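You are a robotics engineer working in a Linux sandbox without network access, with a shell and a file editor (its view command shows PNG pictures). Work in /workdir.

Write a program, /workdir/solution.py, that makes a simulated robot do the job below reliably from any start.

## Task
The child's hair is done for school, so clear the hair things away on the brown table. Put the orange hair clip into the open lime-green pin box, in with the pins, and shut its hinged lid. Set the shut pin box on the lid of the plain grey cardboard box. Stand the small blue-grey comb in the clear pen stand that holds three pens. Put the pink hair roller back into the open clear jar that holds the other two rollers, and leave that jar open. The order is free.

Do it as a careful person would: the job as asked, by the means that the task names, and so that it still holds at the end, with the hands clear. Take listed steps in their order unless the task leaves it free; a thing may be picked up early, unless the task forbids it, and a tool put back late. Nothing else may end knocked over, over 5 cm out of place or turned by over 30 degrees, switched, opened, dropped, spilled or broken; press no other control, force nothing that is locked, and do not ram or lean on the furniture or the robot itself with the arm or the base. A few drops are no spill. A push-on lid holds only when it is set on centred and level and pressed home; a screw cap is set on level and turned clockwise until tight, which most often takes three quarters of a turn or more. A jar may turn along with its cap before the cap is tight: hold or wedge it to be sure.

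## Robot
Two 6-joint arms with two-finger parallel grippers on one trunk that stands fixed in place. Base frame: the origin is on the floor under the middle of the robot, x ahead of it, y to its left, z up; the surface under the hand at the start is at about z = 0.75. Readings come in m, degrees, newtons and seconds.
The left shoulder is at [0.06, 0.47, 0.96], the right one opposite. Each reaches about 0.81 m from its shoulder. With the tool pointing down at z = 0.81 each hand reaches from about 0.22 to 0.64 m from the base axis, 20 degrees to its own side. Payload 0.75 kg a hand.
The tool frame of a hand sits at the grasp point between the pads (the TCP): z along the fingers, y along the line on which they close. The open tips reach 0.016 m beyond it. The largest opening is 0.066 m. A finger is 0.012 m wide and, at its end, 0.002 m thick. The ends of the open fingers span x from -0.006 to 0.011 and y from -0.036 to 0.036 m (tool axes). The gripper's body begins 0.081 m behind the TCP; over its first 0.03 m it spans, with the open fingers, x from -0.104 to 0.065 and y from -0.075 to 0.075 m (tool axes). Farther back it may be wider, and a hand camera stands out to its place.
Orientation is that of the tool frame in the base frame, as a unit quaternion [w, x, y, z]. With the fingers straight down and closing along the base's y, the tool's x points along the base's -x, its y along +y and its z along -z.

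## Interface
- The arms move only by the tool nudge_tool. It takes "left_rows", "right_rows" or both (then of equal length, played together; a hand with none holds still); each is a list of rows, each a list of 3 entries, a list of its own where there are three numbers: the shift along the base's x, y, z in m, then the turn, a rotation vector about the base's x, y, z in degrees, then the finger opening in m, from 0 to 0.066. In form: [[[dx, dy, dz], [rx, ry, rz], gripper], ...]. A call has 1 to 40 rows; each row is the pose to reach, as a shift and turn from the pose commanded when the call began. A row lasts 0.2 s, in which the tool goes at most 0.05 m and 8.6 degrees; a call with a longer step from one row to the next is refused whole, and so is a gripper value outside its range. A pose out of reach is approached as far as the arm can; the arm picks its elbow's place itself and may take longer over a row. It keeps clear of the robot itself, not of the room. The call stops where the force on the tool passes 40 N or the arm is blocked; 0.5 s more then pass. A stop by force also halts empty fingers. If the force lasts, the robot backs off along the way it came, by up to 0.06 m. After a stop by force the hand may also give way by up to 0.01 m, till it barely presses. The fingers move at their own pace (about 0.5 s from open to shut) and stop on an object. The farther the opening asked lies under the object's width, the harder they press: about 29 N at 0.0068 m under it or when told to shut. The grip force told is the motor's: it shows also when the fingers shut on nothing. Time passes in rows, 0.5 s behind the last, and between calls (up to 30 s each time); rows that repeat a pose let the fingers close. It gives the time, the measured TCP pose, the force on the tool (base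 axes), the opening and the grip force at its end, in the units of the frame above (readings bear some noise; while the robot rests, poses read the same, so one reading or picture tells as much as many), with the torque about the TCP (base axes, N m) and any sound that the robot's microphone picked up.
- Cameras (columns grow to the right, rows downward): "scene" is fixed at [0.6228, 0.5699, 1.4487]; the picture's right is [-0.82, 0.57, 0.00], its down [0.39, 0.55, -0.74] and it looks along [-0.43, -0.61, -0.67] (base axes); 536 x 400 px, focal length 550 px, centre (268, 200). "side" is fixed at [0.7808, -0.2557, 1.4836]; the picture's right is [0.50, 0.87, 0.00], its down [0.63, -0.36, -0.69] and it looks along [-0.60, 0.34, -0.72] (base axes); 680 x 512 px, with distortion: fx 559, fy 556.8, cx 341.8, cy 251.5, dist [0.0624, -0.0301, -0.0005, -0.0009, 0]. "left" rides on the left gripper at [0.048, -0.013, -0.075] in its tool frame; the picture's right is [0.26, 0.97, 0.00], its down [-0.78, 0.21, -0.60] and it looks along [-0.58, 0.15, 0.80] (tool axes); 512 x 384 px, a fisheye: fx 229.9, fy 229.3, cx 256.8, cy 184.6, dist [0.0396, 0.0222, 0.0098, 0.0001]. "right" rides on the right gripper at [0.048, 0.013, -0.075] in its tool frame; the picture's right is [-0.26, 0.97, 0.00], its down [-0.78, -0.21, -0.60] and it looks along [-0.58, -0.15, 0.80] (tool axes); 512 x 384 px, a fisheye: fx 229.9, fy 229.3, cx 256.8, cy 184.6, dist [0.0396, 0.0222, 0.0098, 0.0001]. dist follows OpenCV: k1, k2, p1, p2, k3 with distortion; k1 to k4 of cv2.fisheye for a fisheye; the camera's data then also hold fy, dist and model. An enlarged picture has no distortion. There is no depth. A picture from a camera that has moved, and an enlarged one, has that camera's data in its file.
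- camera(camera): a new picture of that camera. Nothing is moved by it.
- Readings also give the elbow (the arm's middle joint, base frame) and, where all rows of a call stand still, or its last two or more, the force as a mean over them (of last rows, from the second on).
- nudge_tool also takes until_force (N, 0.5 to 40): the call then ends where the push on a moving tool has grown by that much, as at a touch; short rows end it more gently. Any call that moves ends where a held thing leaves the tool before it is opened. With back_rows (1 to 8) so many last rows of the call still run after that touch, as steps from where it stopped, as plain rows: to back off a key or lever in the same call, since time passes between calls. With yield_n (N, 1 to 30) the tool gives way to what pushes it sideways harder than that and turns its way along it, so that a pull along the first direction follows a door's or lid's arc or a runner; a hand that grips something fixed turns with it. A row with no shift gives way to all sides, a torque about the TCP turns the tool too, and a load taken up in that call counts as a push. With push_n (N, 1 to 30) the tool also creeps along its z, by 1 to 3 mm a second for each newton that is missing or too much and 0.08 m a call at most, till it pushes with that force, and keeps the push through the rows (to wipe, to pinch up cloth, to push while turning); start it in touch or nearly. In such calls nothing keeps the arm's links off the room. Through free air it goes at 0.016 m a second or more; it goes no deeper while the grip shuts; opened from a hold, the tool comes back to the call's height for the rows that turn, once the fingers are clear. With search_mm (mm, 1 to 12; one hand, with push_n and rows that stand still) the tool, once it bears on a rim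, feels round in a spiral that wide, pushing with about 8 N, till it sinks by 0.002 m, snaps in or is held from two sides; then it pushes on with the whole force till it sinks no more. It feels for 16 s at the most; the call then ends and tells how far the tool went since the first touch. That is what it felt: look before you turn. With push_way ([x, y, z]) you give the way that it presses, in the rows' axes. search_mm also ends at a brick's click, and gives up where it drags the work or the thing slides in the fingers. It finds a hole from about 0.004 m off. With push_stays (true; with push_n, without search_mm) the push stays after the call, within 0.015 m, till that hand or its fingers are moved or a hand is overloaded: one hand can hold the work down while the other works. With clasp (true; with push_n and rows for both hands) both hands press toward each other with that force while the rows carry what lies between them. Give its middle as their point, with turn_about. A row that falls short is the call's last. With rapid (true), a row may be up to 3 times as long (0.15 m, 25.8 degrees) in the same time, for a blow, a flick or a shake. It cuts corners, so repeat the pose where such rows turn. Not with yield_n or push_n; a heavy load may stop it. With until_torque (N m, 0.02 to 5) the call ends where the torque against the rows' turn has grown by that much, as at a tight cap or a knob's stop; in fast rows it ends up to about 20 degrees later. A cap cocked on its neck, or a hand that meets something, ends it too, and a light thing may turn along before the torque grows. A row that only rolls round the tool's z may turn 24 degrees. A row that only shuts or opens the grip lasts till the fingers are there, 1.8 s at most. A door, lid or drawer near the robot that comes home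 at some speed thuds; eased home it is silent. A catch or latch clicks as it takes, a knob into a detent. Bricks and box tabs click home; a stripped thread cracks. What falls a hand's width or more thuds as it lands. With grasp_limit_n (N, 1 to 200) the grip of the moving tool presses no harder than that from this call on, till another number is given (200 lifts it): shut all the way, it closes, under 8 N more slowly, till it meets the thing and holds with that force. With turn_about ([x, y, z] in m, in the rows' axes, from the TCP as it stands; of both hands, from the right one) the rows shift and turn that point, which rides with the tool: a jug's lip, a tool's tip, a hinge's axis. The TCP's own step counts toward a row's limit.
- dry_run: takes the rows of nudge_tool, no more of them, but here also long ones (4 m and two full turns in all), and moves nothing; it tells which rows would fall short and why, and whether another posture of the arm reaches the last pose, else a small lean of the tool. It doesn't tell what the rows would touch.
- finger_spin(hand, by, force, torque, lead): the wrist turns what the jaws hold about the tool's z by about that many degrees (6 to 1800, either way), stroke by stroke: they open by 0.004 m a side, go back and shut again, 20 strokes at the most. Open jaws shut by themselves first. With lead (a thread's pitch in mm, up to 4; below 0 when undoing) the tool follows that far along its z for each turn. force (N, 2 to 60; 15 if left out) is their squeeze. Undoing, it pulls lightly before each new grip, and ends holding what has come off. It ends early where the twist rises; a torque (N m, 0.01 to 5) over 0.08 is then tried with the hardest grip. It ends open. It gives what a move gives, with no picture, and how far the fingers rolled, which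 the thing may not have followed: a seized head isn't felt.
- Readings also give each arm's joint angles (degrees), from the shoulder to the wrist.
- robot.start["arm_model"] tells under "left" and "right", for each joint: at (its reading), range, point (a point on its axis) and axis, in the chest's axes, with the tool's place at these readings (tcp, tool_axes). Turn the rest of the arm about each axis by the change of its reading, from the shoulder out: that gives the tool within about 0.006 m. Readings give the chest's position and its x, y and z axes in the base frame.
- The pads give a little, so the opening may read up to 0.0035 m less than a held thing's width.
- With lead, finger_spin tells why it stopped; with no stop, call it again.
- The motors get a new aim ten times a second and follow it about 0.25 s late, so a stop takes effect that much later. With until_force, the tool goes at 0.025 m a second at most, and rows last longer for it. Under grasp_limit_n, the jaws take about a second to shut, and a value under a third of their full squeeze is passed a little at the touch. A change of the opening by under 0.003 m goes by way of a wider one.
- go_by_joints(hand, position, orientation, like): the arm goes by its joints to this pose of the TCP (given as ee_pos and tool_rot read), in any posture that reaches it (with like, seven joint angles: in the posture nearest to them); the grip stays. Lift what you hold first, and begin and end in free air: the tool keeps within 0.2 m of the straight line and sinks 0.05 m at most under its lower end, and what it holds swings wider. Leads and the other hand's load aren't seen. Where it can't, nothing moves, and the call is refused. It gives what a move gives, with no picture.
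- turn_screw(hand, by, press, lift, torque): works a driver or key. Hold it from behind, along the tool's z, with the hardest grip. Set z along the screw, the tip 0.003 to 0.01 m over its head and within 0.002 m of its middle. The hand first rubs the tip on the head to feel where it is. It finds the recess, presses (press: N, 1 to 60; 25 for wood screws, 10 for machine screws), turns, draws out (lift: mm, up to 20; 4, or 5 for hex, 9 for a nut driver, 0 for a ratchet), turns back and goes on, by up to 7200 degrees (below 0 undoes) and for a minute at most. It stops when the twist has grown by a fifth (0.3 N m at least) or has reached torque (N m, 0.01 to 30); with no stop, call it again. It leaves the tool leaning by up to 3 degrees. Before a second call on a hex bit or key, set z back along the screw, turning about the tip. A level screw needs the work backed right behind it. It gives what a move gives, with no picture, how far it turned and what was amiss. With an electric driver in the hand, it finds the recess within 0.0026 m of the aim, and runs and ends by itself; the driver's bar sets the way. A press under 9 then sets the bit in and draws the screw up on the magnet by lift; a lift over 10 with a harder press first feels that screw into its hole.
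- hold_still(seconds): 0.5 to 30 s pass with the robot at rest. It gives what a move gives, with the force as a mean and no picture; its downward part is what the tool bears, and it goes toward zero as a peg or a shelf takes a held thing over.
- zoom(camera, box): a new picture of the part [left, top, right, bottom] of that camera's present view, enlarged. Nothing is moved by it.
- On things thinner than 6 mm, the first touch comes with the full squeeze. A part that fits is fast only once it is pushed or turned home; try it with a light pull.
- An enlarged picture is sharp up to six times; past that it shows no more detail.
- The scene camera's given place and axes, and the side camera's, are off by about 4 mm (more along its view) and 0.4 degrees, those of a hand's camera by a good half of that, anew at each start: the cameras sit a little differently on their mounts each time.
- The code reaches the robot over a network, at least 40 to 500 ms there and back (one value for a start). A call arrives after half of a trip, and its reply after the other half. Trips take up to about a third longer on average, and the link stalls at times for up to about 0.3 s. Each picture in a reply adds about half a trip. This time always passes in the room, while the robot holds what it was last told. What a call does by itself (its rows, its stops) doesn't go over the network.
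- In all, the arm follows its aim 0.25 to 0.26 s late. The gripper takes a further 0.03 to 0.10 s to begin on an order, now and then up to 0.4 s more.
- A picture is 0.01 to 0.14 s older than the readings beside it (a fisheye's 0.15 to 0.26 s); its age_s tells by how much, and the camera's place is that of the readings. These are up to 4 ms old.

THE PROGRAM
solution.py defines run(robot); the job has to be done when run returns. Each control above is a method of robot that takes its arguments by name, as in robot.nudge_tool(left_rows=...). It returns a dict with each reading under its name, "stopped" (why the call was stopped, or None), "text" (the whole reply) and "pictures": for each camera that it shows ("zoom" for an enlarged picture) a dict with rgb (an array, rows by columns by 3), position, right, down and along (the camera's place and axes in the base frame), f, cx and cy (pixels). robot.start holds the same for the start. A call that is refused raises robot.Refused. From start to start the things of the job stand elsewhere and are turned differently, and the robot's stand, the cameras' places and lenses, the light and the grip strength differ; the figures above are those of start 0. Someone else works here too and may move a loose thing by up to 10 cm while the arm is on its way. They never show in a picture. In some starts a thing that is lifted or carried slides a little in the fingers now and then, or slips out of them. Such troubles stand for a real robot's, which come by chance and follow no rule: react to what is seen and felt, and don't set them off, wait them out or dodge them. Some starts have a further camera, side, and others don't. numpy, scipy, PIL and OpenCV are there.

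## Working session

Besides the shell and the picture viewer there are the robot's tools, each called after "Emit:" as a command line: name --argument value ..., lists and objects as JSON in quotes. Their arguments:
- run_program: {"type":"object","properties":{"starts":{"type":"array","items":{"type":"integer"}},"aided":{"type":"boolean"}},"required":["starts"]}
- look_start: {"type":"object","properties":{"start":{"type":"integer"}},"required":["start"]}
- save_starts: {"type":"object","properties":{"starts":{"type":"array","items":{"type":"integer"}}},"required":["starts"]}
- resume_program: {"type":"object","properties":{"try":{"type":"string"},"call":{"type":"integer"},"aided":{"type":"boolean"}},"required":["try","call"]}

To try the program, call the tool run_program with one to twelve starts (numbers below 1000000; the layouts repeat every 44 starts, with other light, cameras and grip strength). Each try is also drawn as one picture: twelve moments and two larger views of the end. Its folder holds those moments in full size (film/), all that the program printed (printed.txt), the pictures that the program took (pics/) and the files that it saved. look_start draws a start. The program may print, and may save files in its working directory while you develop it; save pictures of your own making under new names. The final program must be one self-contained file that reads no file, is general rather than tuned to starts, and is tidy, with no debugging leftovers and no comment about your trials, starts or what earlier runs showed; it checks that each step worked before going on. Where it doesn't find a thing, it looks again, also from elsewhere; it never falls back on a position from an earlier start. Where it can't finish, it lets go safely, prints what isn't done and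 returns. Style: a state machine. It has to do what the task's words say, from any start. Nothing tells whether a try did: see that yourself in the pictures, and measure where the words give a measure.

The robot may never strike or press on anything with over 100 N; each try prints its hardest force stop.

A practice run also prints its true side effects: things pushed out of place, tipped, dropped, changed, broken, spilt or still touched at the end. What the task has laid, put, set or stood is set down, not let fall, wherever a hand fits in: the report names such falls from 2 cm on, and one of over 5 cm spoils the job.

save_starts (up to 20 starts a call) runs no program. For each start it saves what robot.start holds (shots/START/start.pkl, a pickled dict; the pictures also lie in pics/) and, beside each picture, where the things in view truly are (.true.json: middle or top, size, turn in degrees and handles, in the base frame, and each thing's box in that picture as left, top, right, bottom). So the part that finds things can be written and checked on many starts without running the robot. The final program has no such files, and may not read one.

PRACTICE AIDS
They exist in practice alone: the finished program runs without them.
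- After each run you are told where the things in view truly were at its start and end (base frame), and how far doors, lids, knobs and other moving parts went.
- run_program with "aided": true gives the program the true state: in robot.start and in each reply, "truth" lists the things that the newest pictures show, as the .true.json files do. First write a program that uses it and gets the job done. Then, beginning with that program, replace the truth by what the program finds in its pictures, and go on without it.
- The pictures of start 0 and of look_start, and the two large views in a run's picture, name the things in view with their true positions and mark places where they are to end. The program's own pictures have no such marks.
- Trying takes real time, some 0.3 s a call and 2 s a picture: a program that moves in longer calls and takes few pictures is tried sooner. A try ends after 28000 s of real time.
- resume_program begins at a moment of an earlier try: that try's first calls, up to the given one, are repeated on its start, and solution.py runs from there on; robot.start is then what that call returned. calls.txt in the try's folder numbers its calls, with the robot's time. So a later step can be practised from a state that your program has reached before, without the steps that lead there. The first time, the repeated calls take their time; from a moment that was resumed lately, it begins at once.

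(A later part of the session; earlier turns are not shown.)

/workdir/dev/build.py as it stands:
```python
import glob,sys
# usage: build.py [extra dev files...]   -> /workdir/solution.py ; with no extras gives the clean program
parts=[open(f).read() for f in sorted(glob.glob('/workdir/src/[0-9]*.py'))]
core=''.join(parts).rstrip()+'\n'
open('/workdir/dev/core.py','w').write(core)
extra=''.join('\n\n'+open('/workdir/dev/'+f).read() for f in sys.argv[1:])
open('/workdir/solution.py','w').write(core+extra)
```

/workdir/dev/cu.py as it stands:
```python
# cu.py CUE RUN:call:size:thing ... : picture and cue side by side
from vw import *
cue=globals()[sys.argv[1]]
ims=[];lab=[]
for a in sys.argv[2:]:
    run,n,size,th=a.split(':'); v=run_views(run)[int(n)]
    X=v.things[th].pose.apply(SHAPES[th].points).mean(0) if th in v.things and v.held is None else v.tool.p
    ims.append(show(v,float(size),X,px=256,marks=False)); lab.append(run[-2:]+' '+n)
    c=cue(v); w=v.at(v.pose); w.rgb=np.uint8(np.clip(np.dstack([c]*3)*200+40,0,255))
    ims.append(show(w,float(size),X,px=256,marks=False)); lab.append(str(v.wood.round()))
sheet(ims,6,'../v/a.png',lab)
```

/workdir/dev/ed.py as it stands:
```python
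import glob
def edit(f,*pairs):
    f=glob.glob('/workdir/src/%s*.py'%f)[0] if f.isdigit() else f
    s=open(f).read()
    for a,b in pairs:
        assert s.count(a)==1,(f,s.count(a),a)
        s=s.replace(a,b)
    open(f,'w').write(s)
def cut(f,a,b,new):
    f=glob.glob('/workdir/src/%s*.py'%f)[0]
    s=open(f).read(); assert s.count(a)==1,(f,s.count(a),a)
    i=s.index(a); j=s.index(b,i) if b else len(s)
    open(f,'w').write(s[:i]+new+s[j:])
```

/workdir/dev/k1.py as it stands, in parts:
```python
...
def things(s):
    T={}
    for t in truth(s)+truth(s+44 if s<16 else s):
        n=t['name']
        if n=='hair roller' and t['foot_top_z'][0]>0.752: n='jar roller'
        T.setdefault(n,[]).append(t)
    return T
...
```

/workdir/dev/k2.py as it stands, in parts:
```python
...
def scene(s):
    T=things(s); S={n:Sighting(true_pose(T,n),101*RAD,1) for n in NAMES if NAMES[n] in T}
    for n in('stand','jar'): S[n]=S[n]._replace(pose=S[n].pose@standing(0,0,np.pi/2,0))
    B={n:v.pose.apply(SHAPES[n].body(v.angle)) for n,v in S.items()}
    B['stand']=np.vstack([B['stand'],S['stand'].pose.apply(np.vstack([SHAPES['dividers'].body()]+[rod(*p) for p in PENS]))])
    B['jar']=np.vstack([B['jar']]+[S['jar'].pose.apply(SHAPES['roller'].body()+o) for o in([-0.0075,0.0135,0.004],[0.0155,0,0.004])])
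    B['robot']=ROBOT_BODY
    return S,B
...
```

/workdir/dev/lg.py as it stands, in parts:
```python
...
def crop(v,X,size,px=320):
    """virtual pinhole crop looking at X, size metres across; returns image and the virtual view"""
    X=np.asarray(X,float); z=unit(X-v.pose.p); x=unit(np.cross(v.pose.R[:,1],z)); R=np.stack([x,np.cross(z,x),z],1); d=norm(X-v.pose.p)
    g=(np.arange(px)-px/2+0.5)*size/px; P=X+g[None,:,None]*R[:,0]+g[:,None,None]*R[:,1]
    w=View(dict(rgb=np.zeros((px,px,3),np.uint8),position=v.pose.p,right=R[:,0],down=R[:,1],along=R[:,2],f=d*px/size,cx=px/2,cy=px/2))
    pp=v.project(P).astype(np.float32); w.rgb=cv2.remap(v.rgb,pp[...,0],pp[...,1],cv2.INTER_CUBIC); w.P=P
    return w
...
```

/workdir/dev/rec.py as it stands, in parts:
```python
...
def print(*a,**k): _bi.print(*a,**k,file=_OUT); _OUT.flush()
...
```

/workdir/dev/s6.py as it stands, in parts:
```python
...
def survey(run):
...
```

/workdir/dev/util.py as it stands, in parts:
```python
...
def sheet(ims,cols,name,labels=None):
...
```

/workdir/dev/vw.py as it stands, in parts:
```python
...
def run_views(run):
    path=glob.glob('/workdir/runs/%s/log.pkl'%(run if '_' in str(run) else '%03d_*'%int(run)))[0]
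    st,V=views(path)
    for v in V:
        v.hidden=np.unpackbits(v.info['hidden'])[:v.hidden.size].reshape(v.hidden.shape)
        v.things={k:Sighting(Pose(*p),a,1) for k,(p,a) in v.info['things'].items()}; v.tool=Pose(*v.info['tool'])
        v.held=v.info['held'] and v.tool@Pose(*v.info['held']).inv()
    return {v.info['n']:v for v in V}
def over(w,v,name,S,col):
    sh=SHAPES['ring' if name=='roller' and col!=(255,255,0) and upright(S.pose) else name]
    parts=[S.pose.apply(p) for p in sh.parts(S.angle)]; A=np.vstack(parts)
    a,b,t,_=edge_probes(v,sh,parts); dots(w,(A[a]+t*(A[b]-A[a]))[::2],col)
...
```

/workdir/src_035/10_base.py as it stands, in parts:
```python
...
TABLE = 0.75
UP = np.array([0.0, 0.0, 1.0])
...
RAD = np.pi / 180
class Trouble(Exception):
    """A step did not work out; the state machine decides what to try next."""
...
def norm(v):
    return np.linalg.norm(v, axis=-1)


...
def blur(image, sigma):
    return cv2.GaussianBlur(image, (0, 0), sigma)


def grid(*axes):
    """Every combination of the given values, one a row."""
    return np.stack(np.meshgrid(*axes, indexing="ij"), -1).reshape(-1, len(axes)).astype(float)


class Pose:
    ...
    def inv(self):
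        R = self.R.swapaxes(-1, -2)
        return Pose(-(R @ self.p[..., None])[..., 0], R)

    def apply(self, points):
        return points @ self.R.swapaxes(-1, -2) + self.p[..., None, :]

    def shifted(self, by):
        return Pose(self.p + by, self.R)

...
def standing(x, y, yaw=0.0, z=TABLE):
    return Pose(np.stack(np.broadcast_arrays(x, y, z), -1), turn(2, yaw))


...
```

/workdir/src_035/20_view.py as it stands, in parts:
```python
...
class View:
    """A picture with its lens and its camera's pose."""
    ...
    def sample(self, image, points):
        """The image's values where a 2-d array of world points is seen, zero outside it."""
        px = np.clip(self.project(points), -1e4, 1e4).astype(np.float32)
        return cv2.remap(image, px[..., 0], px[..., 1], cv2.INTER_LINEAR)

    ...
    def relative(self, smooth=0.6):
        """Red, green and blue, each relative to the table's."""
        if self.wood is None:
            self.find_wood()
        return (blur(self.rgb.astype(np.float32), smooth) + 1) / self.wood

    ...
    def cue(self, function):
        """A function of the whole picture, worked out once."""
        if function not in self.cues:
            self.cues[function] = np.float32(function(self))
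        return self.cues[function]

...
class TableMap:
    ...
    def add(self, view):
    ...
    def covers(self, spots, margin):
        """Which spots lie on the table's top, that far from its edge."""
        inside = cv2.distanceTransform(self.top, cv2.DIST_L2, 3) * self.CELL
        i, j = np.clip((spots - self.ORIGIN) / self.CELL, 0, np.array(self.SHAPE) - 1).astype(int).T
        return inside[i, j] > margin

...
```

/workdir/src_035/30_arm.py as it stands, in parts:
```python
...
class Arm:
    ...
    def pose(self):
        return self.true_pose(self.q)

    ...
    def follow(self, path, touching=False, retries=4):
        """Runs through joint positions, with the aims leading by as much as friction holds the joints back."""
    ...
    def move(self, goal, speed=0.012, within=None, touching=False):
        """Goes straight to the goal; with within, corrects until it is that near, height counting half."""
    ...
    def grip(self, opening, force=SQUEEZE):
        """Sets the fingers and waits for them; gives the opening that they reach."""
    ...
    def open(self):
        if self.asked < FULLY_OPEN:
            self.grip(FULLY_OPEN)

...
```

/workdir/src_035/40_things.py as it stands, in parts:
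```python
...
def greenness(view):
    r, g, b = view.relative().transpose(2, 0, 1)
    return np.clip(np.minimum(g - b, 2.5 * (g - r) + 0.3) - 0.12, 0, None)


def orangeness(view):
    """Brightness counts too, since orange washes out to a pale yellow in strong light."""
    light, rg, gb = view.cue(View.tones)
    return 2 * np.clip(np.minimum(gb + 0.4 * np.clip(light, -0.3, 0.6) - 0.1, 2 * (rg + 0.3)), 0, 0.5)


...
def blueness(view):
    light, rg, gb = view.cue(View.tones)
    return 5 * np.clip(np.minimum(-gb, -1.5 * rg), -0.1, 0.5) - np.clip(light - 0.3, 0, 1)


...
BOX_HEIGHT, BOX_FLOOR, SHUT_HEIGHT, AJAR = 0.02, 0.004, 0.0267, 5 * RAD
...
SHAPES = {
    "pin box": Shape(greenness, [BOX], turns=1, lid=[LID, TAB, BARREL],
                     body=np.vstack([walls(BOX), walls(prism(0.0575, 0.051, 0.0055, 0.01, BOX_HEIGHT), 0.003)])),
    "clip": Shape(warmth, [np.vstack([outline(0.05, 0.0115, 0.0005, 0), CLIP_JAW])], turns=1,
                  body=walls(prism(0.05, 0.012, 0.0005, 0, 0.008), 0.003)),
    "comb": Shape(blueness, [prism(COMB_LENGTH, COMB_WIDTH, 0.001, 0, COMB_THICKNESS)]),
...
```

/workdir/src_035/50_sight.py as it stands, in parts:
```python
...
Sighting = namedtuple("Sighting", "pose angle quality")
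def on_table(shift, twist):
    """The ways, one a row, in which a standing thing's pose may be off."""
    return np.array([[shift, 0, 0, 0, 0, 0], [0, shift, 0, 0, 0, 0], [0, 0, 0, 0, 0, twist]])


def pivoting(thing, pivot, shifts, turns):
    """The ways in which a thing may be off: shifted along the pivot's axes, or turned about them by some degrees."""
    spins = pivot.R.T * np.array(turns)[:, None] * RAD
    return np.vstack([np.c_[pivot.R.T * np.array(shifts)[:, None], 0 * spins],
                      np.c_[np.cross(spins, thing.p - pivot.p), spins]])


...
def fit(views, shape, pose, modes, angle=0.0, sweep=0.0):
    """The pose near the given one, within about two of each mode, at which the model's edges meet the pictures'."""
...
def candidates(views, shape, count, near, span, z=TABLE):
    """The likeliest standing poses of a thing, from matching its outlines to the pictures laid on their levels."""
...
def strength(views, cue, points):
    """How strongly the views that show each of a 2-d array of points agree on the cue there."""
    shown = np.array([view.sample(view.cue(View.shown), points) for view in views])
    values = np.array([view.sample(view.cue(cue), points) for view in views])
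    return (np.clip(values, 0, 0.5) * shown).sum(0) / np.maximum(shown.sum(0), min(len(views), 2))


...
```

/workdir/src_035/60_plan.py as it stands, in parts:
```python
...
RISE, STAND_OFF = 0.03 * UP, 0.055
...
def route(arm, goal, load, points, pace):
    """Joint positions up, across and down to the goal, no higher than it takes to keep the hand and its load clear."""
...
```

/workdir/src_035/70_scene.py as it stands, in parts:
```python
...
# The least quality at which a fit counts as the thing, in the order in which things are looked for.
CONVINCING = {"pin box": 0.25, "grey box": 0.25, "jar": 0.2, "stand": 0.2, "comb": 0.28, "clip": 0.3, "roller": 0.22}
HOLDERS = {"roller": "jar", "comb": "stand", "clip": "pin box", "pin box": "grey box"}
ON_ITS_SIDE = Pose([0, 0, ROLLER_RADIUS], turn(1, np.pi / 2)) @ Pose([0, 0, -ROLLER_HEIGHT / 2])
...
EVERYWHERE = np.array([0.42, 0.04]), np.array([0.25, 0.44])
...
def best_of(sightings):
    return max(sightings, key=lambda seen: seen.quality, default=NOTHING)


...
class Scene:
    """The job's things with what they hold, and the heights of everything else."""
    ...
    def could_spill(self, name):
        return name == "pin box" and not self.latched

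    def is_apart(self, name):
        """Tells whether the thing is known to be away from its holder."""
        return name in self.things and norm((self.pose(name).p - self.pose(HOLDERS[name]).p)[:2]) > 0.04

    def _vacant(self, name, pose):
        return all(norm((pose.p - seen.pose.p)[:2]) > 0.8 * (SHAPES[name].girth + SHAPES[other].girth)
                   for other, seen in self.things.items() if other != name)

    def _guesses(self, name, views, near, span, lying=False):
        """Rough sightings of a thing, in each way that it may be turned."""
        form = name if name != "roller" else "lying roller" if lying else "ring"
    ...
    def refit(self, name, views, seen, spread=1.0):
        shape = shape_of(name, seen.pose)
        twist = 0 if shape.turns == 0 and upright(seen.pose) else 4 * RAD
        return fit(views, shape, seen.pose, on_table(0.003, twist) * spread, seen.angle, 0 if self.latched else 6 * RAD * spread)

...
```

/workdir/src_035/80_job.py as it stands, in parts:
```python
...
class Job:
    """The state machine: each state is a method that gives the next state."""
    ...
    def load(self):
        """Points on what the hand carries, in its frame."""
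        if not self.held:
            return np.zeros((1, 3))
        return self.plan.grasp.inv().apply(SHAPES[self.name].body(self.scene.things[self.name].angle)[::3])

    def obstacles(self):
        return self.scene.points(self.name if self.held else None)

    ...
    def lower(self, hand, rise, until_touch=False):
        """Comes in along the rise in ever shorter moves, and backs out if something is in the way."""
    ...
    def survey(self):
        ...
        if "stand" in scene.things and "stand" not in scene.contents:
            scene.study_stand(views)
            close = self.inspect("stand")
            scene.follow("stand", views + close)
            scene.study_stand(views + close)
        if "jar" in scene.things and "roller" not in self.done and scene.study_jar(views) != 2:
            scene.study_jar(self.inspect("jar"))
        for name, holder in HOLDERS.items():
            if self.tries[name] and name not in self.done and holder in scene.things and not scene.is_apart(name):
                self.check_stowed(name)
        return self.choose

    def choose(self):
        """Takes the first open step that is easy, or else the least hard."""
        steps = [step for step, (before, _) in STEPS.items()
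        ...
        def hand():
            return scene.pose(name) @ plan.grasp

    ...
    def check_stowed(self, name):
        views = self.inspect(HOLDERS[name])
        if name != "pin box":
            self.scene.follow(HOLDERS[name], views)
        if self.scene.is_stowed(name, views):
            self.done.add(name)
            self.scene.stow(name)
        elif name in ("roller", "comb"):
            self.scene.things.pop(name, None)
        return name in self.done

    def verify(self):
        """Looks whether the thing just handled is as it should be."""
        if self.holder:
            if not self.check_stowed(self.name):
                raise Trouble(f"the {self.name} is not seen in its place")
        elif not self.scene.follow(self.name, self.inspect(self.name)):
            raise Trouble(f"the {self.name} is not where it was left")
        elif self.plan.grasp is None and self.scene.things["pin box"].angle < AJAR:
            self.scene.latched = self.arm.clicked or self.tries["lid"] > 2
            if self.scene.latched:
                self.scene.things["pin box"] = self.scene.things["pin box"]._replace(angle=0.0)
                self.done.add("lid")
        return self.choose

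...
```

View /workdir/v/a.png

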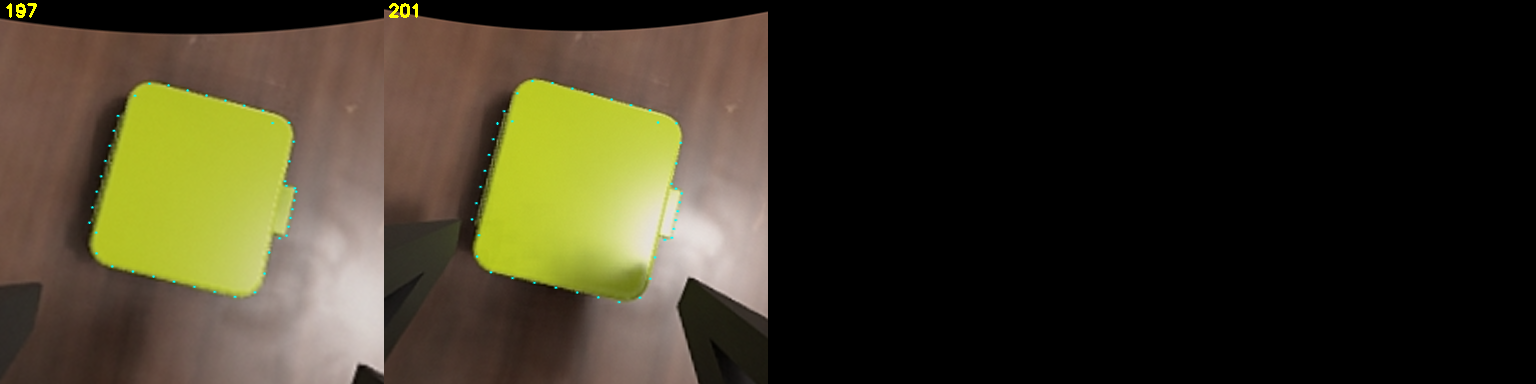

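```bash
cd /workdir/dev; python3 - <<'E'
from ed import *
edit('80',('self.scene.latched = self.arm.clicked or','self.scene.latched = self.plan.arm.clicked or'),
('''            return self.choose
        self.lower(hand(), RISE,''','''            return self.choose
        if name == "pin box":
            arm.move(hand().shifted((TABLE + SHUT_HEIGHT + 0.004 - hand().p[2]) * UP), 0.004, within=0.0012)
        self.lower(hand(), RISE,'''))
edit('70',('''    def _vacant(self, name, pose):
        return all(norm((pose.p - seen.pose.p)[:2]) > 0.8 * (SHAPES[name].girth + SHAPES[other].girth)
                   for other, seen in self.things.items() if other != name)
''','''    def _vacant(self, name, pose):
        """Tells whether the thing could be there: on the table, and not in another thing's place."""
        return self.table.covers(pose.p[None, :2], 0)[0] and all(
            norm((pose.p - seen.pose.p)[:2]) > 0.8 * (SHAPES[name].girth + SHAPES[other].girth)
            for other, seen in self.things.items() if other != name)
'''))
E
python3 build.py x_trace.py rec.py
cat > cm.py <<'E'
from s6 import *
import os
if not os.path.exists('/tmp/combviews.pkl'):
    D=[]
    for d in sorted(glob.glob('/workdir/runs/03[345]_*')):
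        run=d.split('/')[-1]; V=run_views(run)
        for n,v in sorted(V.items()):
            if v.info.get('name')=='comb' and 'comb' in v.things and (norm(v.tool.p-v.things['comb'].pose.p)<0.15 and v.things['comb'].pose.p[2]<0.752 or v.held is not None):
                v.relative(); D.append((run,n,v))
    pickle.dump(D,open('/tmp/combviews.pkl','wb'))
D=pickle.load(open('/tmp/combviews.pkl','rb'))
def b0(v): return blueness(v)
def glare(v,lo): return np.clip((blur(np.float32(v.rgb[...,1]),0.6)-lo)/(255-lo),0,1)
def b1(v): return blueness(v)-glare(v,190)
def b2(v):
    light, rg, gb = v.cue(View.tones); return 5 * np.clip(np.minimum(-gb, -1.5 * rg), -0.1, 0.5) - 1.5*glare(v,160)
def b3(v):
    light, rg, gb = v.cue(View.tones); return 5 * np.clip(np.minimum(-gb, -1.5 * rg), -0.1, 0.5) - 2*np.clip(light-0.1,0,1)
def b4(v):
    light, rg, gb = v.cue(View.tones); return 5 * np.clip(np.minimum(-gb, -1.5 * rg), -0.1, 0.5) - 1.5*np.clip(light,-0.2,1)
def b5(v): return blueness(v)-1.5*glare(v,170)
if __name__=='__main__':
  for cn in sys.argv[1:]:
    sh=copy.copy(SHAPES['comb']); sh.cue=globals()[cn]
    Q=[];Z=[];R=[];base={};HQ=[]
    for run,n,v in D:
        if v.held is None:
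            s=fit([v],sh,v.things['comb'].pose,on_table(0.003,4*RAD)); Q.append((s.quality,run[-7:],n)); last=s.pose; base.pop(run,None); lv=v
        else:
            if run not in base:
                g=lv.tool.inv()@last; t=lv.tool@g; base[run]=lv.tool.inv()@fit([lv],sh,t,pivoting(t,lv.tool,[0.002,0.0004,0.002],[1,4,1])).pose
            t=v.tool@base[run]; M=pivoting(t,v.tool,[0.002,0.0004,0.002],[1,4,1])
            st,a,b=(fit([v],sh,t,M*k) for k in (0.15,1,3)); s=best_of([a,b])
            Z.append(((v.tool.inv()@s.pose).p-base[run].p)*1e3); R.append(s.quality/st.quality); HQ.append(s.quality)
    Q.sort(); Z=np.array(Z); R=np.array(R)
    print(cn,len(Q),'q pct',np.percentile([q[0] for q in Q],[0,10,25,50]).round(2),[(round(float(q[0]),2),)+q[1:] for q in Q[:6]])
    print('   held',len(Z),'q',np.percentile(HQ,[0,10,50]).round(2),'mean',Z.mean(0).round(1),'rms',np.sqrt((Z**2).mean(0)).round(1),'slid',(R>1.3).sum(),'ratio',np.percentile(R,[50,75,90]).round(2),flush=True)
E
export OMP_NUM_THREADS=1; python3 cm.py b0; (python3 cm.py b1 b2 b3 > /tmp/a.txt &  python3 cm.py b4 b5 > /tmp/b.txt; wait); cat /tmp/a.txt /tmp/b.txt
```

```text
b0 76 q pct [0.02 0.32 0.37 0.41] [(0.02, 'start32', 71), (0.21, 'start36', 99), (0.23, 'start15', 64), (0.29, 'start15', 175), (0.3, 'start26', 64), (0.3, 'start15', 179)]
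   held 52 q [0.31 0.41 0.48] mean [-1.  -0.1  2.5] rms [1.4 0.5 3.8] slid 9 ratio [1.03 1.17 1.52]
b1 76 q pct [0.07 0.36 0.4  0.44] [(0.07, 'start32', 71), (0.32, 'start40', 82), (0.32, 'start23', 74), (0.34, 'start36', 99), (0.34, 'start26', 76), (0.36, 'start36', 110)]
   held 52 q [0.32 0.43 0.48] mean [-1.  -0.1  2.7] rms [1.3 0.5 4. ] slid 10 ratio [1.03 1.14 1.51]
b2 76 q pct [0.08 0.37 0.41 0.46] [(0.08, 'start32', 71), (0.33, 'start23', 74), (0.33, 'start40', 82), (0.35, 'start26', 76), (0.35, 'start36', 110), (0.36, 'start25', 64)]
   held 52 q [0.34 0.43 0.48] mean [-0.8 -0.   2.3] rms [1.7 0.8 4.2] slid 12 ratio [1.02 1.19 1.58]
b3 76 q pct [0.06 0.35 0.4  0.45] [(0.06, 'start32', 71), (0.25, 'start36', 99), (0.32, 'start26', 76), (0.32, 'start15', 64), (0.33, 'start40', 82), (0.34, 'start36', 110)]
   held 52 q [0.24 0.42 0.48] mean [-1.  -0.1  2.9] rms [1.7 0.6 3.8] slid 10 ratio [1.04 1.18 1.51]
b4 76 q pct [0.05 0.36 0.41 0.46] [(0.05, 'start32', 71), (0.29, 'start36', 99), (0.3, 'start37', 77), (0.33, 'start26', 76), (0.34, 'start15', 64), (0.35, 'start12', 74)]
   held 52 q [0.31 0.44 0.49] mean [-1.4 -0.1  2.8] rms [1.8 0.5 4. ] slid 7 ratio [1.01 1.12 1.44]
b5 76 q pct [0.08 0.37 0.42 0.46] [(0.08, 'start32', 71), (0.33, 'start23', 74), (0.33, 'start40', 82), (0.34, 'start26', 76), (0.36, 'start36', 110), (0.36, 'start25', 64)]
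   held 52 q [0.34 0.44 0.49] mean [-0.8 -0.   2.4] rms [1.7 0.8 4.3] slid 11 ratio [1.04 1.2  1.52]
```

```bash
cd /workdir/dev; cat > s10.py <<'E'
from s6 import *
import cm
for d in sorted(sum([glob.glob('/workdir/runs/'+a) for a in sys.argv[1].split()],[])):
    run=d.split('/')[-1]; W,T=survey(run); S=Scene(); out=''; [S.table.add(v) for v in W]
    for n in ('pin box','grey box','jar','stand'): S.things[n]=Sighting(standing(*T[NAMES[n]]['centre'][:2]),0,1)
    for cn in sys.argv[2:]:
        n='comb'; SHAPES[n].cue=getattr(cm,cn); c=T[NAMES[n]]['centre'][:2]
        G=[g for g in candidates(W,SHAPES[n],6,*EVERYWHERE) if S._vacant(n,g.pose)][:4]; F=[S.refit(n,W,g,1.5) for g in G]
        t=best_of([f for f in F if norm(f.pose.p[:2]-c)<0.03]); f=best_of([f for f in F if norm(f.pose.p[:2]-c)>=0.03])
        out+=' | %s %.2f/%.2f'%(cn,t.quality,f.quality)
    print(run,out,flush=True)
E
export OMP_NUM_THREADS=1; (python3 s10.py '033_* 035_start[12]*' b0 b2 b5 > /tmp/a.txt & python3 s10.py '034_* 035_start[34]*' b0 b2 b5 > /tmp/b.txt; wait); cat /tmp/a.txt /tmp/b.txt
cat > qs.py <<'E'
import glob,re,sys,collections,numpy as np
Q=collections.defaultdict(list)
for d in sorted(sum([glob.glob('/workdir/runs/'+a) for a in sys.argv[1:]],[])):
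    st=None
    for l in open(d+'/out.txt'):
        if l.startswith('=='): st=l.split()[1]
        m=re.match(r'\s+follow (.*?) #(\d+) +(LOST)?.* q([\d.]+)',l)
        if m and not m[3]: Q[m[1],st].append((float(m[4]),d[-11:].split('/')[-1],m[2]))
        m=re.match(r'\s+confirm (.*?) (True|False).* q([\d.]+)',l)
        if m: Q[m[1],'confirm '+m[2]].append((float(m[3]),d[-11:],''))
for k,v in sorted(Q.items()):
    v.sort(); print(k,len(v),'median %.2f'%v[len(v)//2][0],' '.join('%.2f:%s#%s'%x for x in v[:3]))
E
python3 qs.py '03[345]_*'
```

```text
033_start10  | b0 0.45/0.26 | b2 0.48/0.26 | b5 0.49/0.26
033_start11  | b0 0.49/0.30 | b2 0.50/0.31 | b5 0.50/0.31
033_start12  | b0 0.46/0.19 | b2 0.47/0.19 | b5 0.48/0.22
033_start15  | b0 0.38/0.24 | b2 0.41/0.25 | b5 0.41/0.26
033_start16  | b0 0.43/0.29 | b2 0.44/0.30 | b5 0.45/0.31
033_start21  | b0 0.49/0.31 | b2 0.49/0.31 | b5 0.49/0.32
033_start22  | b0 0.45/0.20 | b2 0.46/0.23 | b5 0.46/0.25
033_start23  | b0 0.54/0.35 | b2 0.54/0.37 | b5 0.54/0.35
035_start15  | b0 0.38/0.23 | b2 0.42/0.26 | b5 0.43/0.26
035_start23  | b0 0.54/0.34 | b2 0.54/0.35 | b5 0.54/0.34
034_start25  | b0 0.52/0.31 | b2 0.53/0.31 | b5 0.52/0.21
034_start26  | b0 0.49/0.27 | b2 0.51/0.22 | b5 0.51/0.25
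034_start28  | b0 0.50/0.21 | b2 0.50/0.21 | b5 0.50/0.22
034_start29  | b0 0.50/0.29 | b2 0.51/0.29 | b5 0.51/0.30
034_start31  | b0 0.51/0.29 | b2 0.53/0.31 | b5 0.53/0.30
034_start32  | b0 0.51/0.31 | b2 0.52/0.31 | b5 0.51/0.30
034_start34  | b0 0.49/0.31 | b2 0.50/0.32 | b5 0.50/0.32
034_start36  | b0 0.49/0.24 | b2 0.50/0.24 | b5 0.50/0.23
035_start37  | b0 0.51/0.30 | b2 0.51/0.31 | b5 0.51/0.30
035_start39  | b0 0.49/0.24 | b2 0.49/0.24 | b5 0.49/0.24
035_start40  | b0 0.45/0.28 | b2 0.46/0.29 | b5 0.46/0.29
035_start41  | b0 0.51/0.33 | b2 0.52/0.34 | b5 0.52/0.33
035_start42  | b0 0.43/0.26 | b2 0.45/0.27 | b5 0.46/0.28
035_start43  | b0 0.49/0.31 | b2 0.49/0.32 | b5 0.49/0.32
('clip', 'pick') 55 median 0.56 0.13:033_start10#219 0.14:033_start10#103 0.14:033_start10#131
('clip', 'survey') 7 median 0.34 0.33:033_start10#128 0.33:033_start10#156 0.33:033_start10#212
('clip', 'verify') 1 median 0.35 0.35:033_start22#166
('comb', 'pick') 52 median 0.41 0.21:034_start36#99 0.28:035_start15#64 0.29:035_start15#175
('comb', 'survey') 17 median 0.41 0.37:033_start15#267 0.38:033_start15#192 0.38:033_start15#230
('grey box', 'confirm False') 38 median 0.17 0.01:034_start31# 0.02:034_start28# 0.05:034_start28#
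('grey box', 'confirm True') 6 median 0.33 0.26:035_start42# 0.27:035_start40# 0.33:033_start15#
('grey box', 'deliver') 20 median 0.51 0.34:035_start40#182 0.42:034_start25#204 0.46:033_start22#240
('grey box', 'survey') 27 median 0.26 0.21:033_start23#253 0.21:033_start23#291 0.21:033_start23#328
('jar', 'confirm True') 25 median 0.33 0.26:033_start16# 0.27:033_start21# 0.28:034_start34#
('jar', 'survey') 27 median 0.47 0.38:033_start11#230 0.42:033_start23#253 0.42:033_start23#291
('jar', 'verify') 24 median 0.46 0.39:033_start11#99 0.39:034_start29#62 0.40:034_start26#61
('pin box', 'confirm True') 35 median 0.44 0.35:033_start15# 0.35:035_start15# 0.36:033_start10#
('pin box', 'pick') 92 median 0.42 0.21:034_start26#192 0.27:034_start26#188 0.30:034_start29#208
('pin box', 'shut') 26 median 0.49 0.34:034_start32#224 0.37:034_start29#135 0.41:033_start12#131
('pin box', 'survey') 13 median 0.41 0.39:033_start16#193 0.40:033_start10#156 0.40:033_start10#184
('pin box', 'verify') 66 median 0.49 0.31:034_start32#240 0.36:033_start15#119 0.36:035_start15#116
('roller', 'pick') 62 median 0.52 0.33:035_start15#28 0.35:033_start15#23 0.38:033_start15#27
('roller', 'verify') 7 median 0.53 0.49:034_start28#60 0.51:034_start34#60 0.51:035_start43#61
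('stand', 'confirm False') 1 median 0.34 0.34:035_start41#
('stand', 'confirm True') 27 median 0.36 0.23:035_start41# 0.29:035_start40# 0.30:034_start36#
('stand', 'deliver') 1 median 0.64 0.64:035_start41#124
('stand', 'survey') 35 median 0.41 0.35:034_start26#24 0.36:033_start11#25 0.36:034_start29#26
('stand', 'verify') 22 median 0.42 0.36:034_start29#97 0.37:034_start26#97 0.39:033_start11#136
```

```bash
cd /workdir/dev; python3 - <<'E'
from ed import *
edit('40',('''    light, rg, gb = view.cue(View.tones)
    return 5 * np.clip(np.minimum(-gb, -1.5 * rg), -0.1, 0.5) - np.clip(light - 0.3, 0, 1)
''','''    """White counts against it, since glare is bluer than wood too."""
    light, rg, gb = view.cue(View.tones)
    glare = np.clip(light - 0.3, 0, 1) + np.clip(blur(np.float32(view.rgb[..., 1]), 0.6) - 170, 0, None) / 57
    return 5 * np.clip(np.minimum(-gb, -1.5 * rg), -0.1, 0.5) - glare
'''))
E
python3 build.py x_trace.py rec.py
cat > s11.py <<'E'
from s6 import *
P=grid(np.linspace(-0.04,0.04,9),np.linspace(-0.01,0.01,5),[0.003])
ims=[];lab=[]
for run in sys.argv[1:]:
    W,T=survey(run); S=Scene(); out=''; [S.table.add(v) for v in W]
    for n in ('pin box','grey box','jar','stand'): S.things[n]=Sighting(standing(*T[NAMES[n]]['centre'][:2]),0,1)
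    n='comb'; c=T[NAMES[n]]['centre'][:2]
    G=[g for g in candidates(W,SHAPES[n],6,*EVERYWHERE) if S._vacant(n,g.pose)][:4]; F=sorted([S.refit(n,W,g,1.5) for g in G],key=lambda s:-s.quality)
    for f in F[:3]:
        X=f.pose.apply(P)[None]; sh=np.array([v.sample(v.cue(View.shown),X) for v in W]); t=lambda k:sum(v.sample(v.cue(View.tones)[k],X)*s for v,s in zip(W,sh)).sum()/sh.sum()
        out+=' | %s q%.2f blue %.2f L %.2f rg %.2f gb %.2f'%('TRUE' if norm(f.pose.p[:2]-c)<0.03 else (f.pose.p[:2]*1e3).round(),f.quality,strength(W,blueness,X).mean(),t(0),t(1),t(2))
    v=max(W[1:],key=lambda v:v.sample(v.cue(View.shown),F[1].pose.apply(P)[None]).mean()/norm(v.pose.p-F[1].pose.p)); w=crop(v,F[1].pose.p,0.25,200); over(w,v,'comb',F[1],(0,255,255)); ims.append(w.rgb); lab.append(run[-2:])
    print(run[-2:],out,flush=True)
sheet(ims,7,'../v/a.png',lab)
E
python3 s11.py 033_start11 033_start15 033_start23 034_start29 034_start34 035_start41 033_start21
```

```text
11  | TRUE q0.50 blue 0.49 L 0.05 rg -0.21 gb -0.26 | [306.  26.] q0.31 blue 0.39 L 0.02 rg -0.17 gb -0.21 | TRUE q0.27 blue 0.36 L 0.16 rg -0.20 gb -0.20
15  | TRUE q0.41 blue 0.37 L 0.19 rg -0.22 gb -0.24 | TRUE q0.26 blue 0.31 L 0.16 rg -0.22 gb -0.22 | [282. 203.] q0.26 blue 0.28 L 0.24 rg -0.19 gb -0.20
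23  | TRUE q0.54 blue 0.50 L 0.06 rg -0.23 gb -0.28 | [343. 344.] q0.35 blue 0.41 L 0.04 rg -0.17 gb -0.21 | TRUE q0.34 blue 0.41 L 0.18 rg -0.23 gb -0.23
29  | TRUE q0.51 blue 0.48 L 0.03 rg -0.22 gb -0.27 | TRUE q0.31 blue 0.38 L 0.06 rg -0.16 gb -0.20 | [259.  46.] q0.30 blue 0.38 L 0.06 rg -0.19 gb -0.20
34  | TRUE q0.50 blue 0.49 L -0.04 rg -0.22 gb -0.26 | TRUE q0.34 blue 0.46 L -0.09 rg -0.21 gb -0.23 | [275.  58.] q0.32 blue 0.40 L 0.01 rg -0.18 gb -0.21
41  | TRUE q0.52 blue 0.50 L 0.05 rg -0.22 gb -0.28 | [224.  13.] q0.34 blue 0.45 L 0.09 rg -0.23 gb -0.24 | TRUE q0.33 blue 0.42 L 0.05 rg -0.19 gb -0.22
21  | TRUE q0.49 blue 0.50 L -0.03 rg -0.22 gb -0.27 | [221. 103.] q0.32 blue 0.44 L -0.14 rg -0.22 gb -0.23 | TRUE q0.30 blue 0.44 L 0.05 rg -0.17 gb -0.20
```

View /workdir/v/a.png

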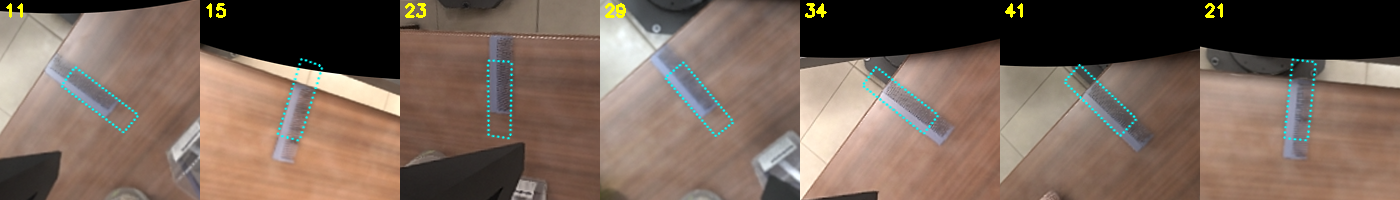

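```bash
cd /workdir/dev; cat > s12.py <<'E'
from s6 import *
for d in sorted(sum([glob.glob('/workdir/runs/'+a) for a in sys.argv[1].split()],[])):
    run=d.split('/')[-1]; W,T=survey(run); S=Scene(); out=''; [S.table.add(v) for v in W]
    for n in ('pin box','grey box','jar','stand'): S.things[n]=Sighting(standing(*T[NAMES[n]]['centre'][:2]),0,1)
    for n,form in (('comb','comb'),('clip','clip'),('roller','ring'),('roller','lying roller')):
        c=T[NAMES[n]]['centre'][:2]
        G=[g for g in candidates(W,SHAPES[form],10,*EVERYWHERE) if S._vacant(n,g.pose) and norm(g.pose.p[:2]-c)>0.08][:4]
        if form=='lying roller': G=[g._replace(pose=g.pose@ON_ITS_SIDE) for g in G]
        f=best_of([S.refit(n,W,g,1.5) for g in G]); out+=' | %s %.2f %s'%(form,f.quality,(f.pose.p[:2]*1e3).round().astype(int))
    print(run,out,flush=True)
E
export OMP_NUM_THREADS=1; (python3 s12.py '033_start1*' > /tmp/a.txt & python3 s12.py '034_start2* 035_start4[01]' > /tmp/b.txt; wait); cat /tmp/a.txt /tmp/b.txt; python3 cu.py greenness 034_start26:188:0.14:pin\ box 034_start26:192:0.14:pin\ box 034_start29:208:0.14:pin\ box
```

```text
033_start10  | comb 0.26 [611 388] | clip 0.13 [ 607 -349] | ring 0.08 [534 107] | lying roller 0.27 [ 621 -397]
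033_start11  | comb 0.25 [353 351] | clip 0.13 [293 -16] | ring 0.09 [609 137] | lying roller 0.15 [199 224]
033_start12  | comb 0.21 [ 533 -218] | clip 0.20 [ 665 -318] | ring 0.05 [528 489] | lying roller 0.30 [ 669 -387]
033_start15  | comb 0.22 [601 323] | clip 0.17 [ 672 -310] | ring 0.00 [0 0] | lying roller 0.24 [ 560 -392]
033_start16  | comb 0.25 [554 398] | clip 0.15 [465 446] | ring 0.00 [0 0] | lying roller 0.23 [ 589 -320]
034_start25  | comb 0.24 [281 417] | clip 0.18 [291 377] | ring 0.07 [328 463] | lying roller 0.19 [358 428]
034_start26  | comb 0.25 [283 405] | clip 0.21 [377 434] | ring 0.00 [0 0] | lying roller 0.15 [201 213]
034_start28  | comb 0.23 [208 387] | clip 0.17 [304 398] | ring 0.09 [582 183] | lying roller 0.18 [600 293]
034_start29  | comb 0.28 [244 436] | clip 0.14 [368 440] | ring 0.08 [ 442 -123] | lying roller 0.13 [191 117]
035_start40  | comb 0.25 [568 332] | clip 0.19 [ 671 -321] | ring 0.06 [387  65] | lying roller 0.23 [ 586 -325]
035_start41  | comb 0.23 [399 329] | clip 0.17 [219 337] | ring 0.08 [362 139] | lying roller 0.18 [598 289]
```

View /workdir/v/a.png

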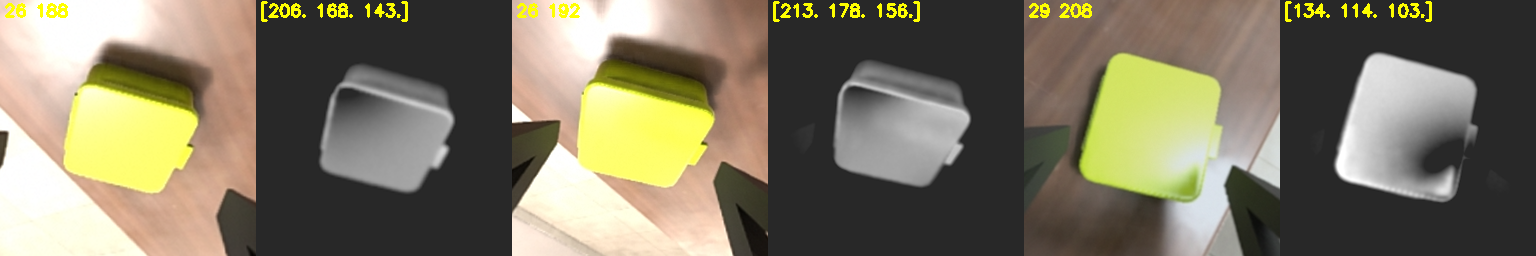

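```bash
cd /workdir/dev; python3 - <<'E'
from ed import *
edit('40',('''    return np.clip(np.minimum(g - b, 2.5 * (g - r) + 0.3) - 0.12, 0, None)''','''    return np.clip(np.minimum(g - b, 2.5 * (g - r) + 0.3) - 0.12, 0, None) * max(view.wood[1] / 110, 1)'''))
edit('70',('"comb": 0.28','"comb": 0.3'),
('''    def is_apart(self, name):
        """Tells whether the thing is known to be away from its holder."""
        return name in self.things and norm((self.pose(name).p - self.pose(HOLDERS[name]).p)[:2]) > 0.04
''','''    def is_apart(self, name, sureness=0.0):
        """Tells whether the thing is seen away from its holder, with so many times the convincing quality."""
        return (name in self.things and self.things[name].quality >= sureness * CONVINCING[name]
                and norm((self.pose(name).p - self.pose(HOLDERS[name]).p)[:2]) > 0.04)
'''))
edit('80',('holder in scene.things and not scene.is_apart(name):','holder in scene.things and not scene.is_apart(name, 1.4):'),
('''        elif name in ("roller", "comb"):
''','''        elif name in ("roller", "comb") and not self.scene.is_apart(name):
'''))
E
cat x_res.py; sed -n 1,200p x_trace.py | tail -42; cat build.py
```

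```text
def run(robot):
    job=restore(robot,17,52,'choose')
    drive(job,job.choose,lambda j,s:'roller' in j.done)
STOP_AT=1
_tr(Job,'sight_load',lambda s,r,dt,*a:SL.append(r))
_cf=Scene.confirm
def _confirm(self,name,view):
    b=self.things[name]; s=self.refit(name,[view],b); r=_cf(self,name,view); print('  confirm',name,r,(s.pose.p-b.pose.p)[:2]*1e3,'q%.2f'%s.quality); return r
Scene.confirm=_confirm
_tr(Scene,'is_stowed',lambda s,r,dt,n,v:print('  stowed',n,r,*([(s.pose(HOLDERS[n]).inv()@s.pose(n)).p*1e3,'q%.2f'%s.things[n].quality] if n in s.things and n in('clip','pin box') else [])))
_tr(Arm,'touch_down',lambda s,r,dt,h,f:print('  touch #%d'%s.robot.n,r,'z %.1f'%((s.pose.p[2]-TABLE)*1e3),'F',s.push))
Job.check_hold=_check
_tr(Job,'lower',lambda s,r,dt,hand,rise,*a:print('  lowered #%d'%s.robot.n,'err',(s.arm.pose.p-hand.p)*1e3,'%.1f°'%(norm(s.arm.pose.step_to(hand)[3:])/RAD)))
_tr(Job,'plan_placing',lambda s,r,dt:print('  placing',s.holder,_hd(s.plan.place@s.plan.grasp),*(['rel',(s.scene.pose(s.holder).inv()@s.plan.place).p*1e3] if s.holder else []),'%.1fs'%dt))
_tr(Arm,'grip',lambda s,r,dt,o,*f:o==0 and not f and print('  grip #%d'%s.robot.n,'%.1f'%(r*1e3),'z %.1f'%((s.pose.p[2]-TABLE)*1e3)))
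_tr(Scene,'study_jar',lambda s,r,dt,v:print('  rings',r,np.ravel([c.mean(0)[:2]*1e3 for c in np.split(s.contents['jar'],r)]) if r>=2 else ''))

import pickle as _p, os as _os
class _P(_p.Pickler):
    def persistent_id(s,o):
        if isinstance(o,type) and globals().get(o.__name__) is o and o.__name__ not in('Counter',): return o.__name__
        if JOB and o is JOB[0].robot: return 'robot'
        if isinstance(o,Shape): return 'shape:'+[k for k in SHAPES if SHAPES[k] is o][0]
        if JOB and o is JOB[0].scene.table and s.lean: return 'table'
class _U(_p.Unpickler):
    def persistent_load(s,n): return s.given[n] if n in s.given else SHAPES[n[6:]] if n.startswith('shape:') else globals()[n]
def _dump(o,f,lean):
    with open(f,'wb') as h: p=_P(h); p.lean=lean; p.dump(o)
def _load(f,**given):
    u=_U(open(f,'rb')); u.given=given; return u.load()
def _snap(job,state):
    k=job.tries['survey']
    if not _os.path.exists('table%d.pkl'%k): _dump(job.scene.table,'table%d.pkl'%k,False)
    _dump((job,state,k),'snap%d_%s.pkl'%(job.robot.n,state),True)
RESUME=None
def restore(robot,run,call,state):
    import glob; d='/workdir/runs/'+run
    job,state,k=_load('%s/snap%d_%s.pkl'%(d,call,state),robot=robot,table=None); job.held=getattr(job,'held',None); job.scene.latched=getattr(job.scene,'latched','lid' in job.done); job.scene.table=_load('%s/table%d.pkl'%(d,k)); robot.n=call; JOB[:]=[job]
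    return job
def drive(job,state,until=None):
    while state and job.tries['trouble']<2*MOST_TROUBLES:
        try: state=state()
        except (Trouble,job.robot.Refused) as t: print('Trouble:',t); state=job.recover
        if until and until(job,state): break
def true(robot,*names):
    return ' '.join('%s %s'%(t['name'],np.array(t['centre'])*1e3) for t in robot.truth or [] if t['name'] in names)
import glob,sys
# usage: build.py [extra dev files...]   -> /workdir/solution.py ; with no extras gives the clean program
parts=[open(f).read() for f in sorted(glob.glob('/workdir/src/[0-9]*.py'))]
core=''.join(parts).rstrip()+'\n'
open('/workdir/dev/core.py','w').write(core)
extra=''.join('\n\n'+open('/workdir/dev/'+f).read() for f in sys.argv[1:])
open('/workdir/solution.py','w').write(core+extra)
```

```bash
cd /workdir/dev; cat > x_drop.py <<'E'
DROP=['roller','clip']
_travel0=Job.travel
def _travel(self,hand):
    if self.held and self.name in DROP and not self.tries['dropped '+self.name] and not self.scene.could_spill(self.name):
        self.tries['dropped '+self.name]+=1
        path=route(self.arm,hand,self.load(),self.obstacles(),3.5*RAD)
        f=np.random.default_rng(int(abs(self.arm.pose.p[0])*1e6)).uniform(0.1,0.9)
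        self.arm.follow(path[:max(int(f*len(path)),1)])
        print('   !! DROP',self.name,'at %.2f'%f,(self.arm.pose.p*1e3).round())
        self.arm.grip(self.arm.opening+0.006); self.arm.grip(0)
        raise Trouble('dropped on purpose')
    return _travel0(self,hand)
Job.travel=_travel
E
python3 build.py x_trace.py x_drop.py rec.py; cat rec.py | head -60
```

```text
# development only: records every call, keeps prints out of the tool's reply
import pickle as _pk, time as _time, traceback as _tb, builtins as _bi
_OUT=open('out.txt','w')
def print(*a,**k): _bi.print(*a,**k,file=_OUT); _OUT.flush()
np.set_printoptions(suppress=True,precision=1,linewidth=200)
LOG=[]
def _pack(r):
    r=dict(r); r['pictures']={c:{**p,'rgb':cv2.imencode('.png',p['rgb'])[1]} for c,p in (r.get('pictures') or {}).items()}
    return r
class Rec:
    def __init__(s,robot): s._r=robot; s.start=robot.start; s.Refused=robot.Refused; s.n=0; s.truth=robot.start.get('truth'); LOG.append(('start',{},_pack(robot.start)))
    seen={}
    def watch(s,T):
        job=JOB and JOB[0]; busy={'roller':'hair roller','comb':'fine comb','clip':'orange hair clip','pin box':'pin box'}.get(job and job.held and job.name)
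        for t in T:
            n,c=t['name'],np.array(t['centre'])*1e3
            if n in('pin box lid','orange hair clip jaw','hair pin','pen') or n==busy or (busy=='pin box' and 'clip' in n): s.seen.pop(n,None); continue
            if n=='hair roller':
                if t['foot_top_z'][0]>0.752 and t['tilt']<45: continue
            if n in s.seen and sum(u['name']==n for u in T)<(4 if n=='hair roller' else 2):
                c0,t0,k=s.seen[n]
                if 2.5<norm(c-c0)<(110 if n in('fine comb','orange hair clip','pin box','hair roller','roller jar','pen stand','gift box lid') else 30) or abs(t.get('tilt',0)-t0.get('tilt',0))>8: print('   >> #%d-%d'%(k,s.n),n,c-c0,'yaw',t0.get('yaw'),t.get('yaw'),'tilt',t.get('tilt'))
                elif norm(c-c0)<=2.5: c=c0
            s.seen[n]=(c,t,s.n)
    def __getattr__(s,name):
        def call(**k):
            r=getattr(s._r,name)(**k); s.n+=1; LOG.append((name,k,_pack(r))); s.truth=r.get('truth') or s.truth
            if r.get('stopped'): print('   !! stopped',s.n,r['stopped'][:75],'e%.0f'%r['left_joint angles' if 'left_rows' in k else 'right_joint angles'][3])
            s.watch(r.get('truth') or [])
            for key in r:
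                if 'sound' in key or 'hear' in key: print('   ~~',s.n,key,r[key])
                if 'out of reach' in key: print('   !! short',s.n,r[key])
            return r
        return call
def note(tag,**k): LOG.append(('note',tag,copy.deepcopy(k)))
_inner=run
def run(robot):
    t0=_time.time()
    try: _inner(Rec(robot))
    except BaseException: print(_tb.format_exc()); _bi.print('CRASH',_tb.format_exc().splitlines()[-1])
    finally:
        print('real %.0f s, cpu %.0f s, calls %d'%(_time.time()-t0,_time.process_time(),sum(l[0]!='note' for l in LOG)))
        _pk.dump(LOG,open('log.pkl','wb'))
```

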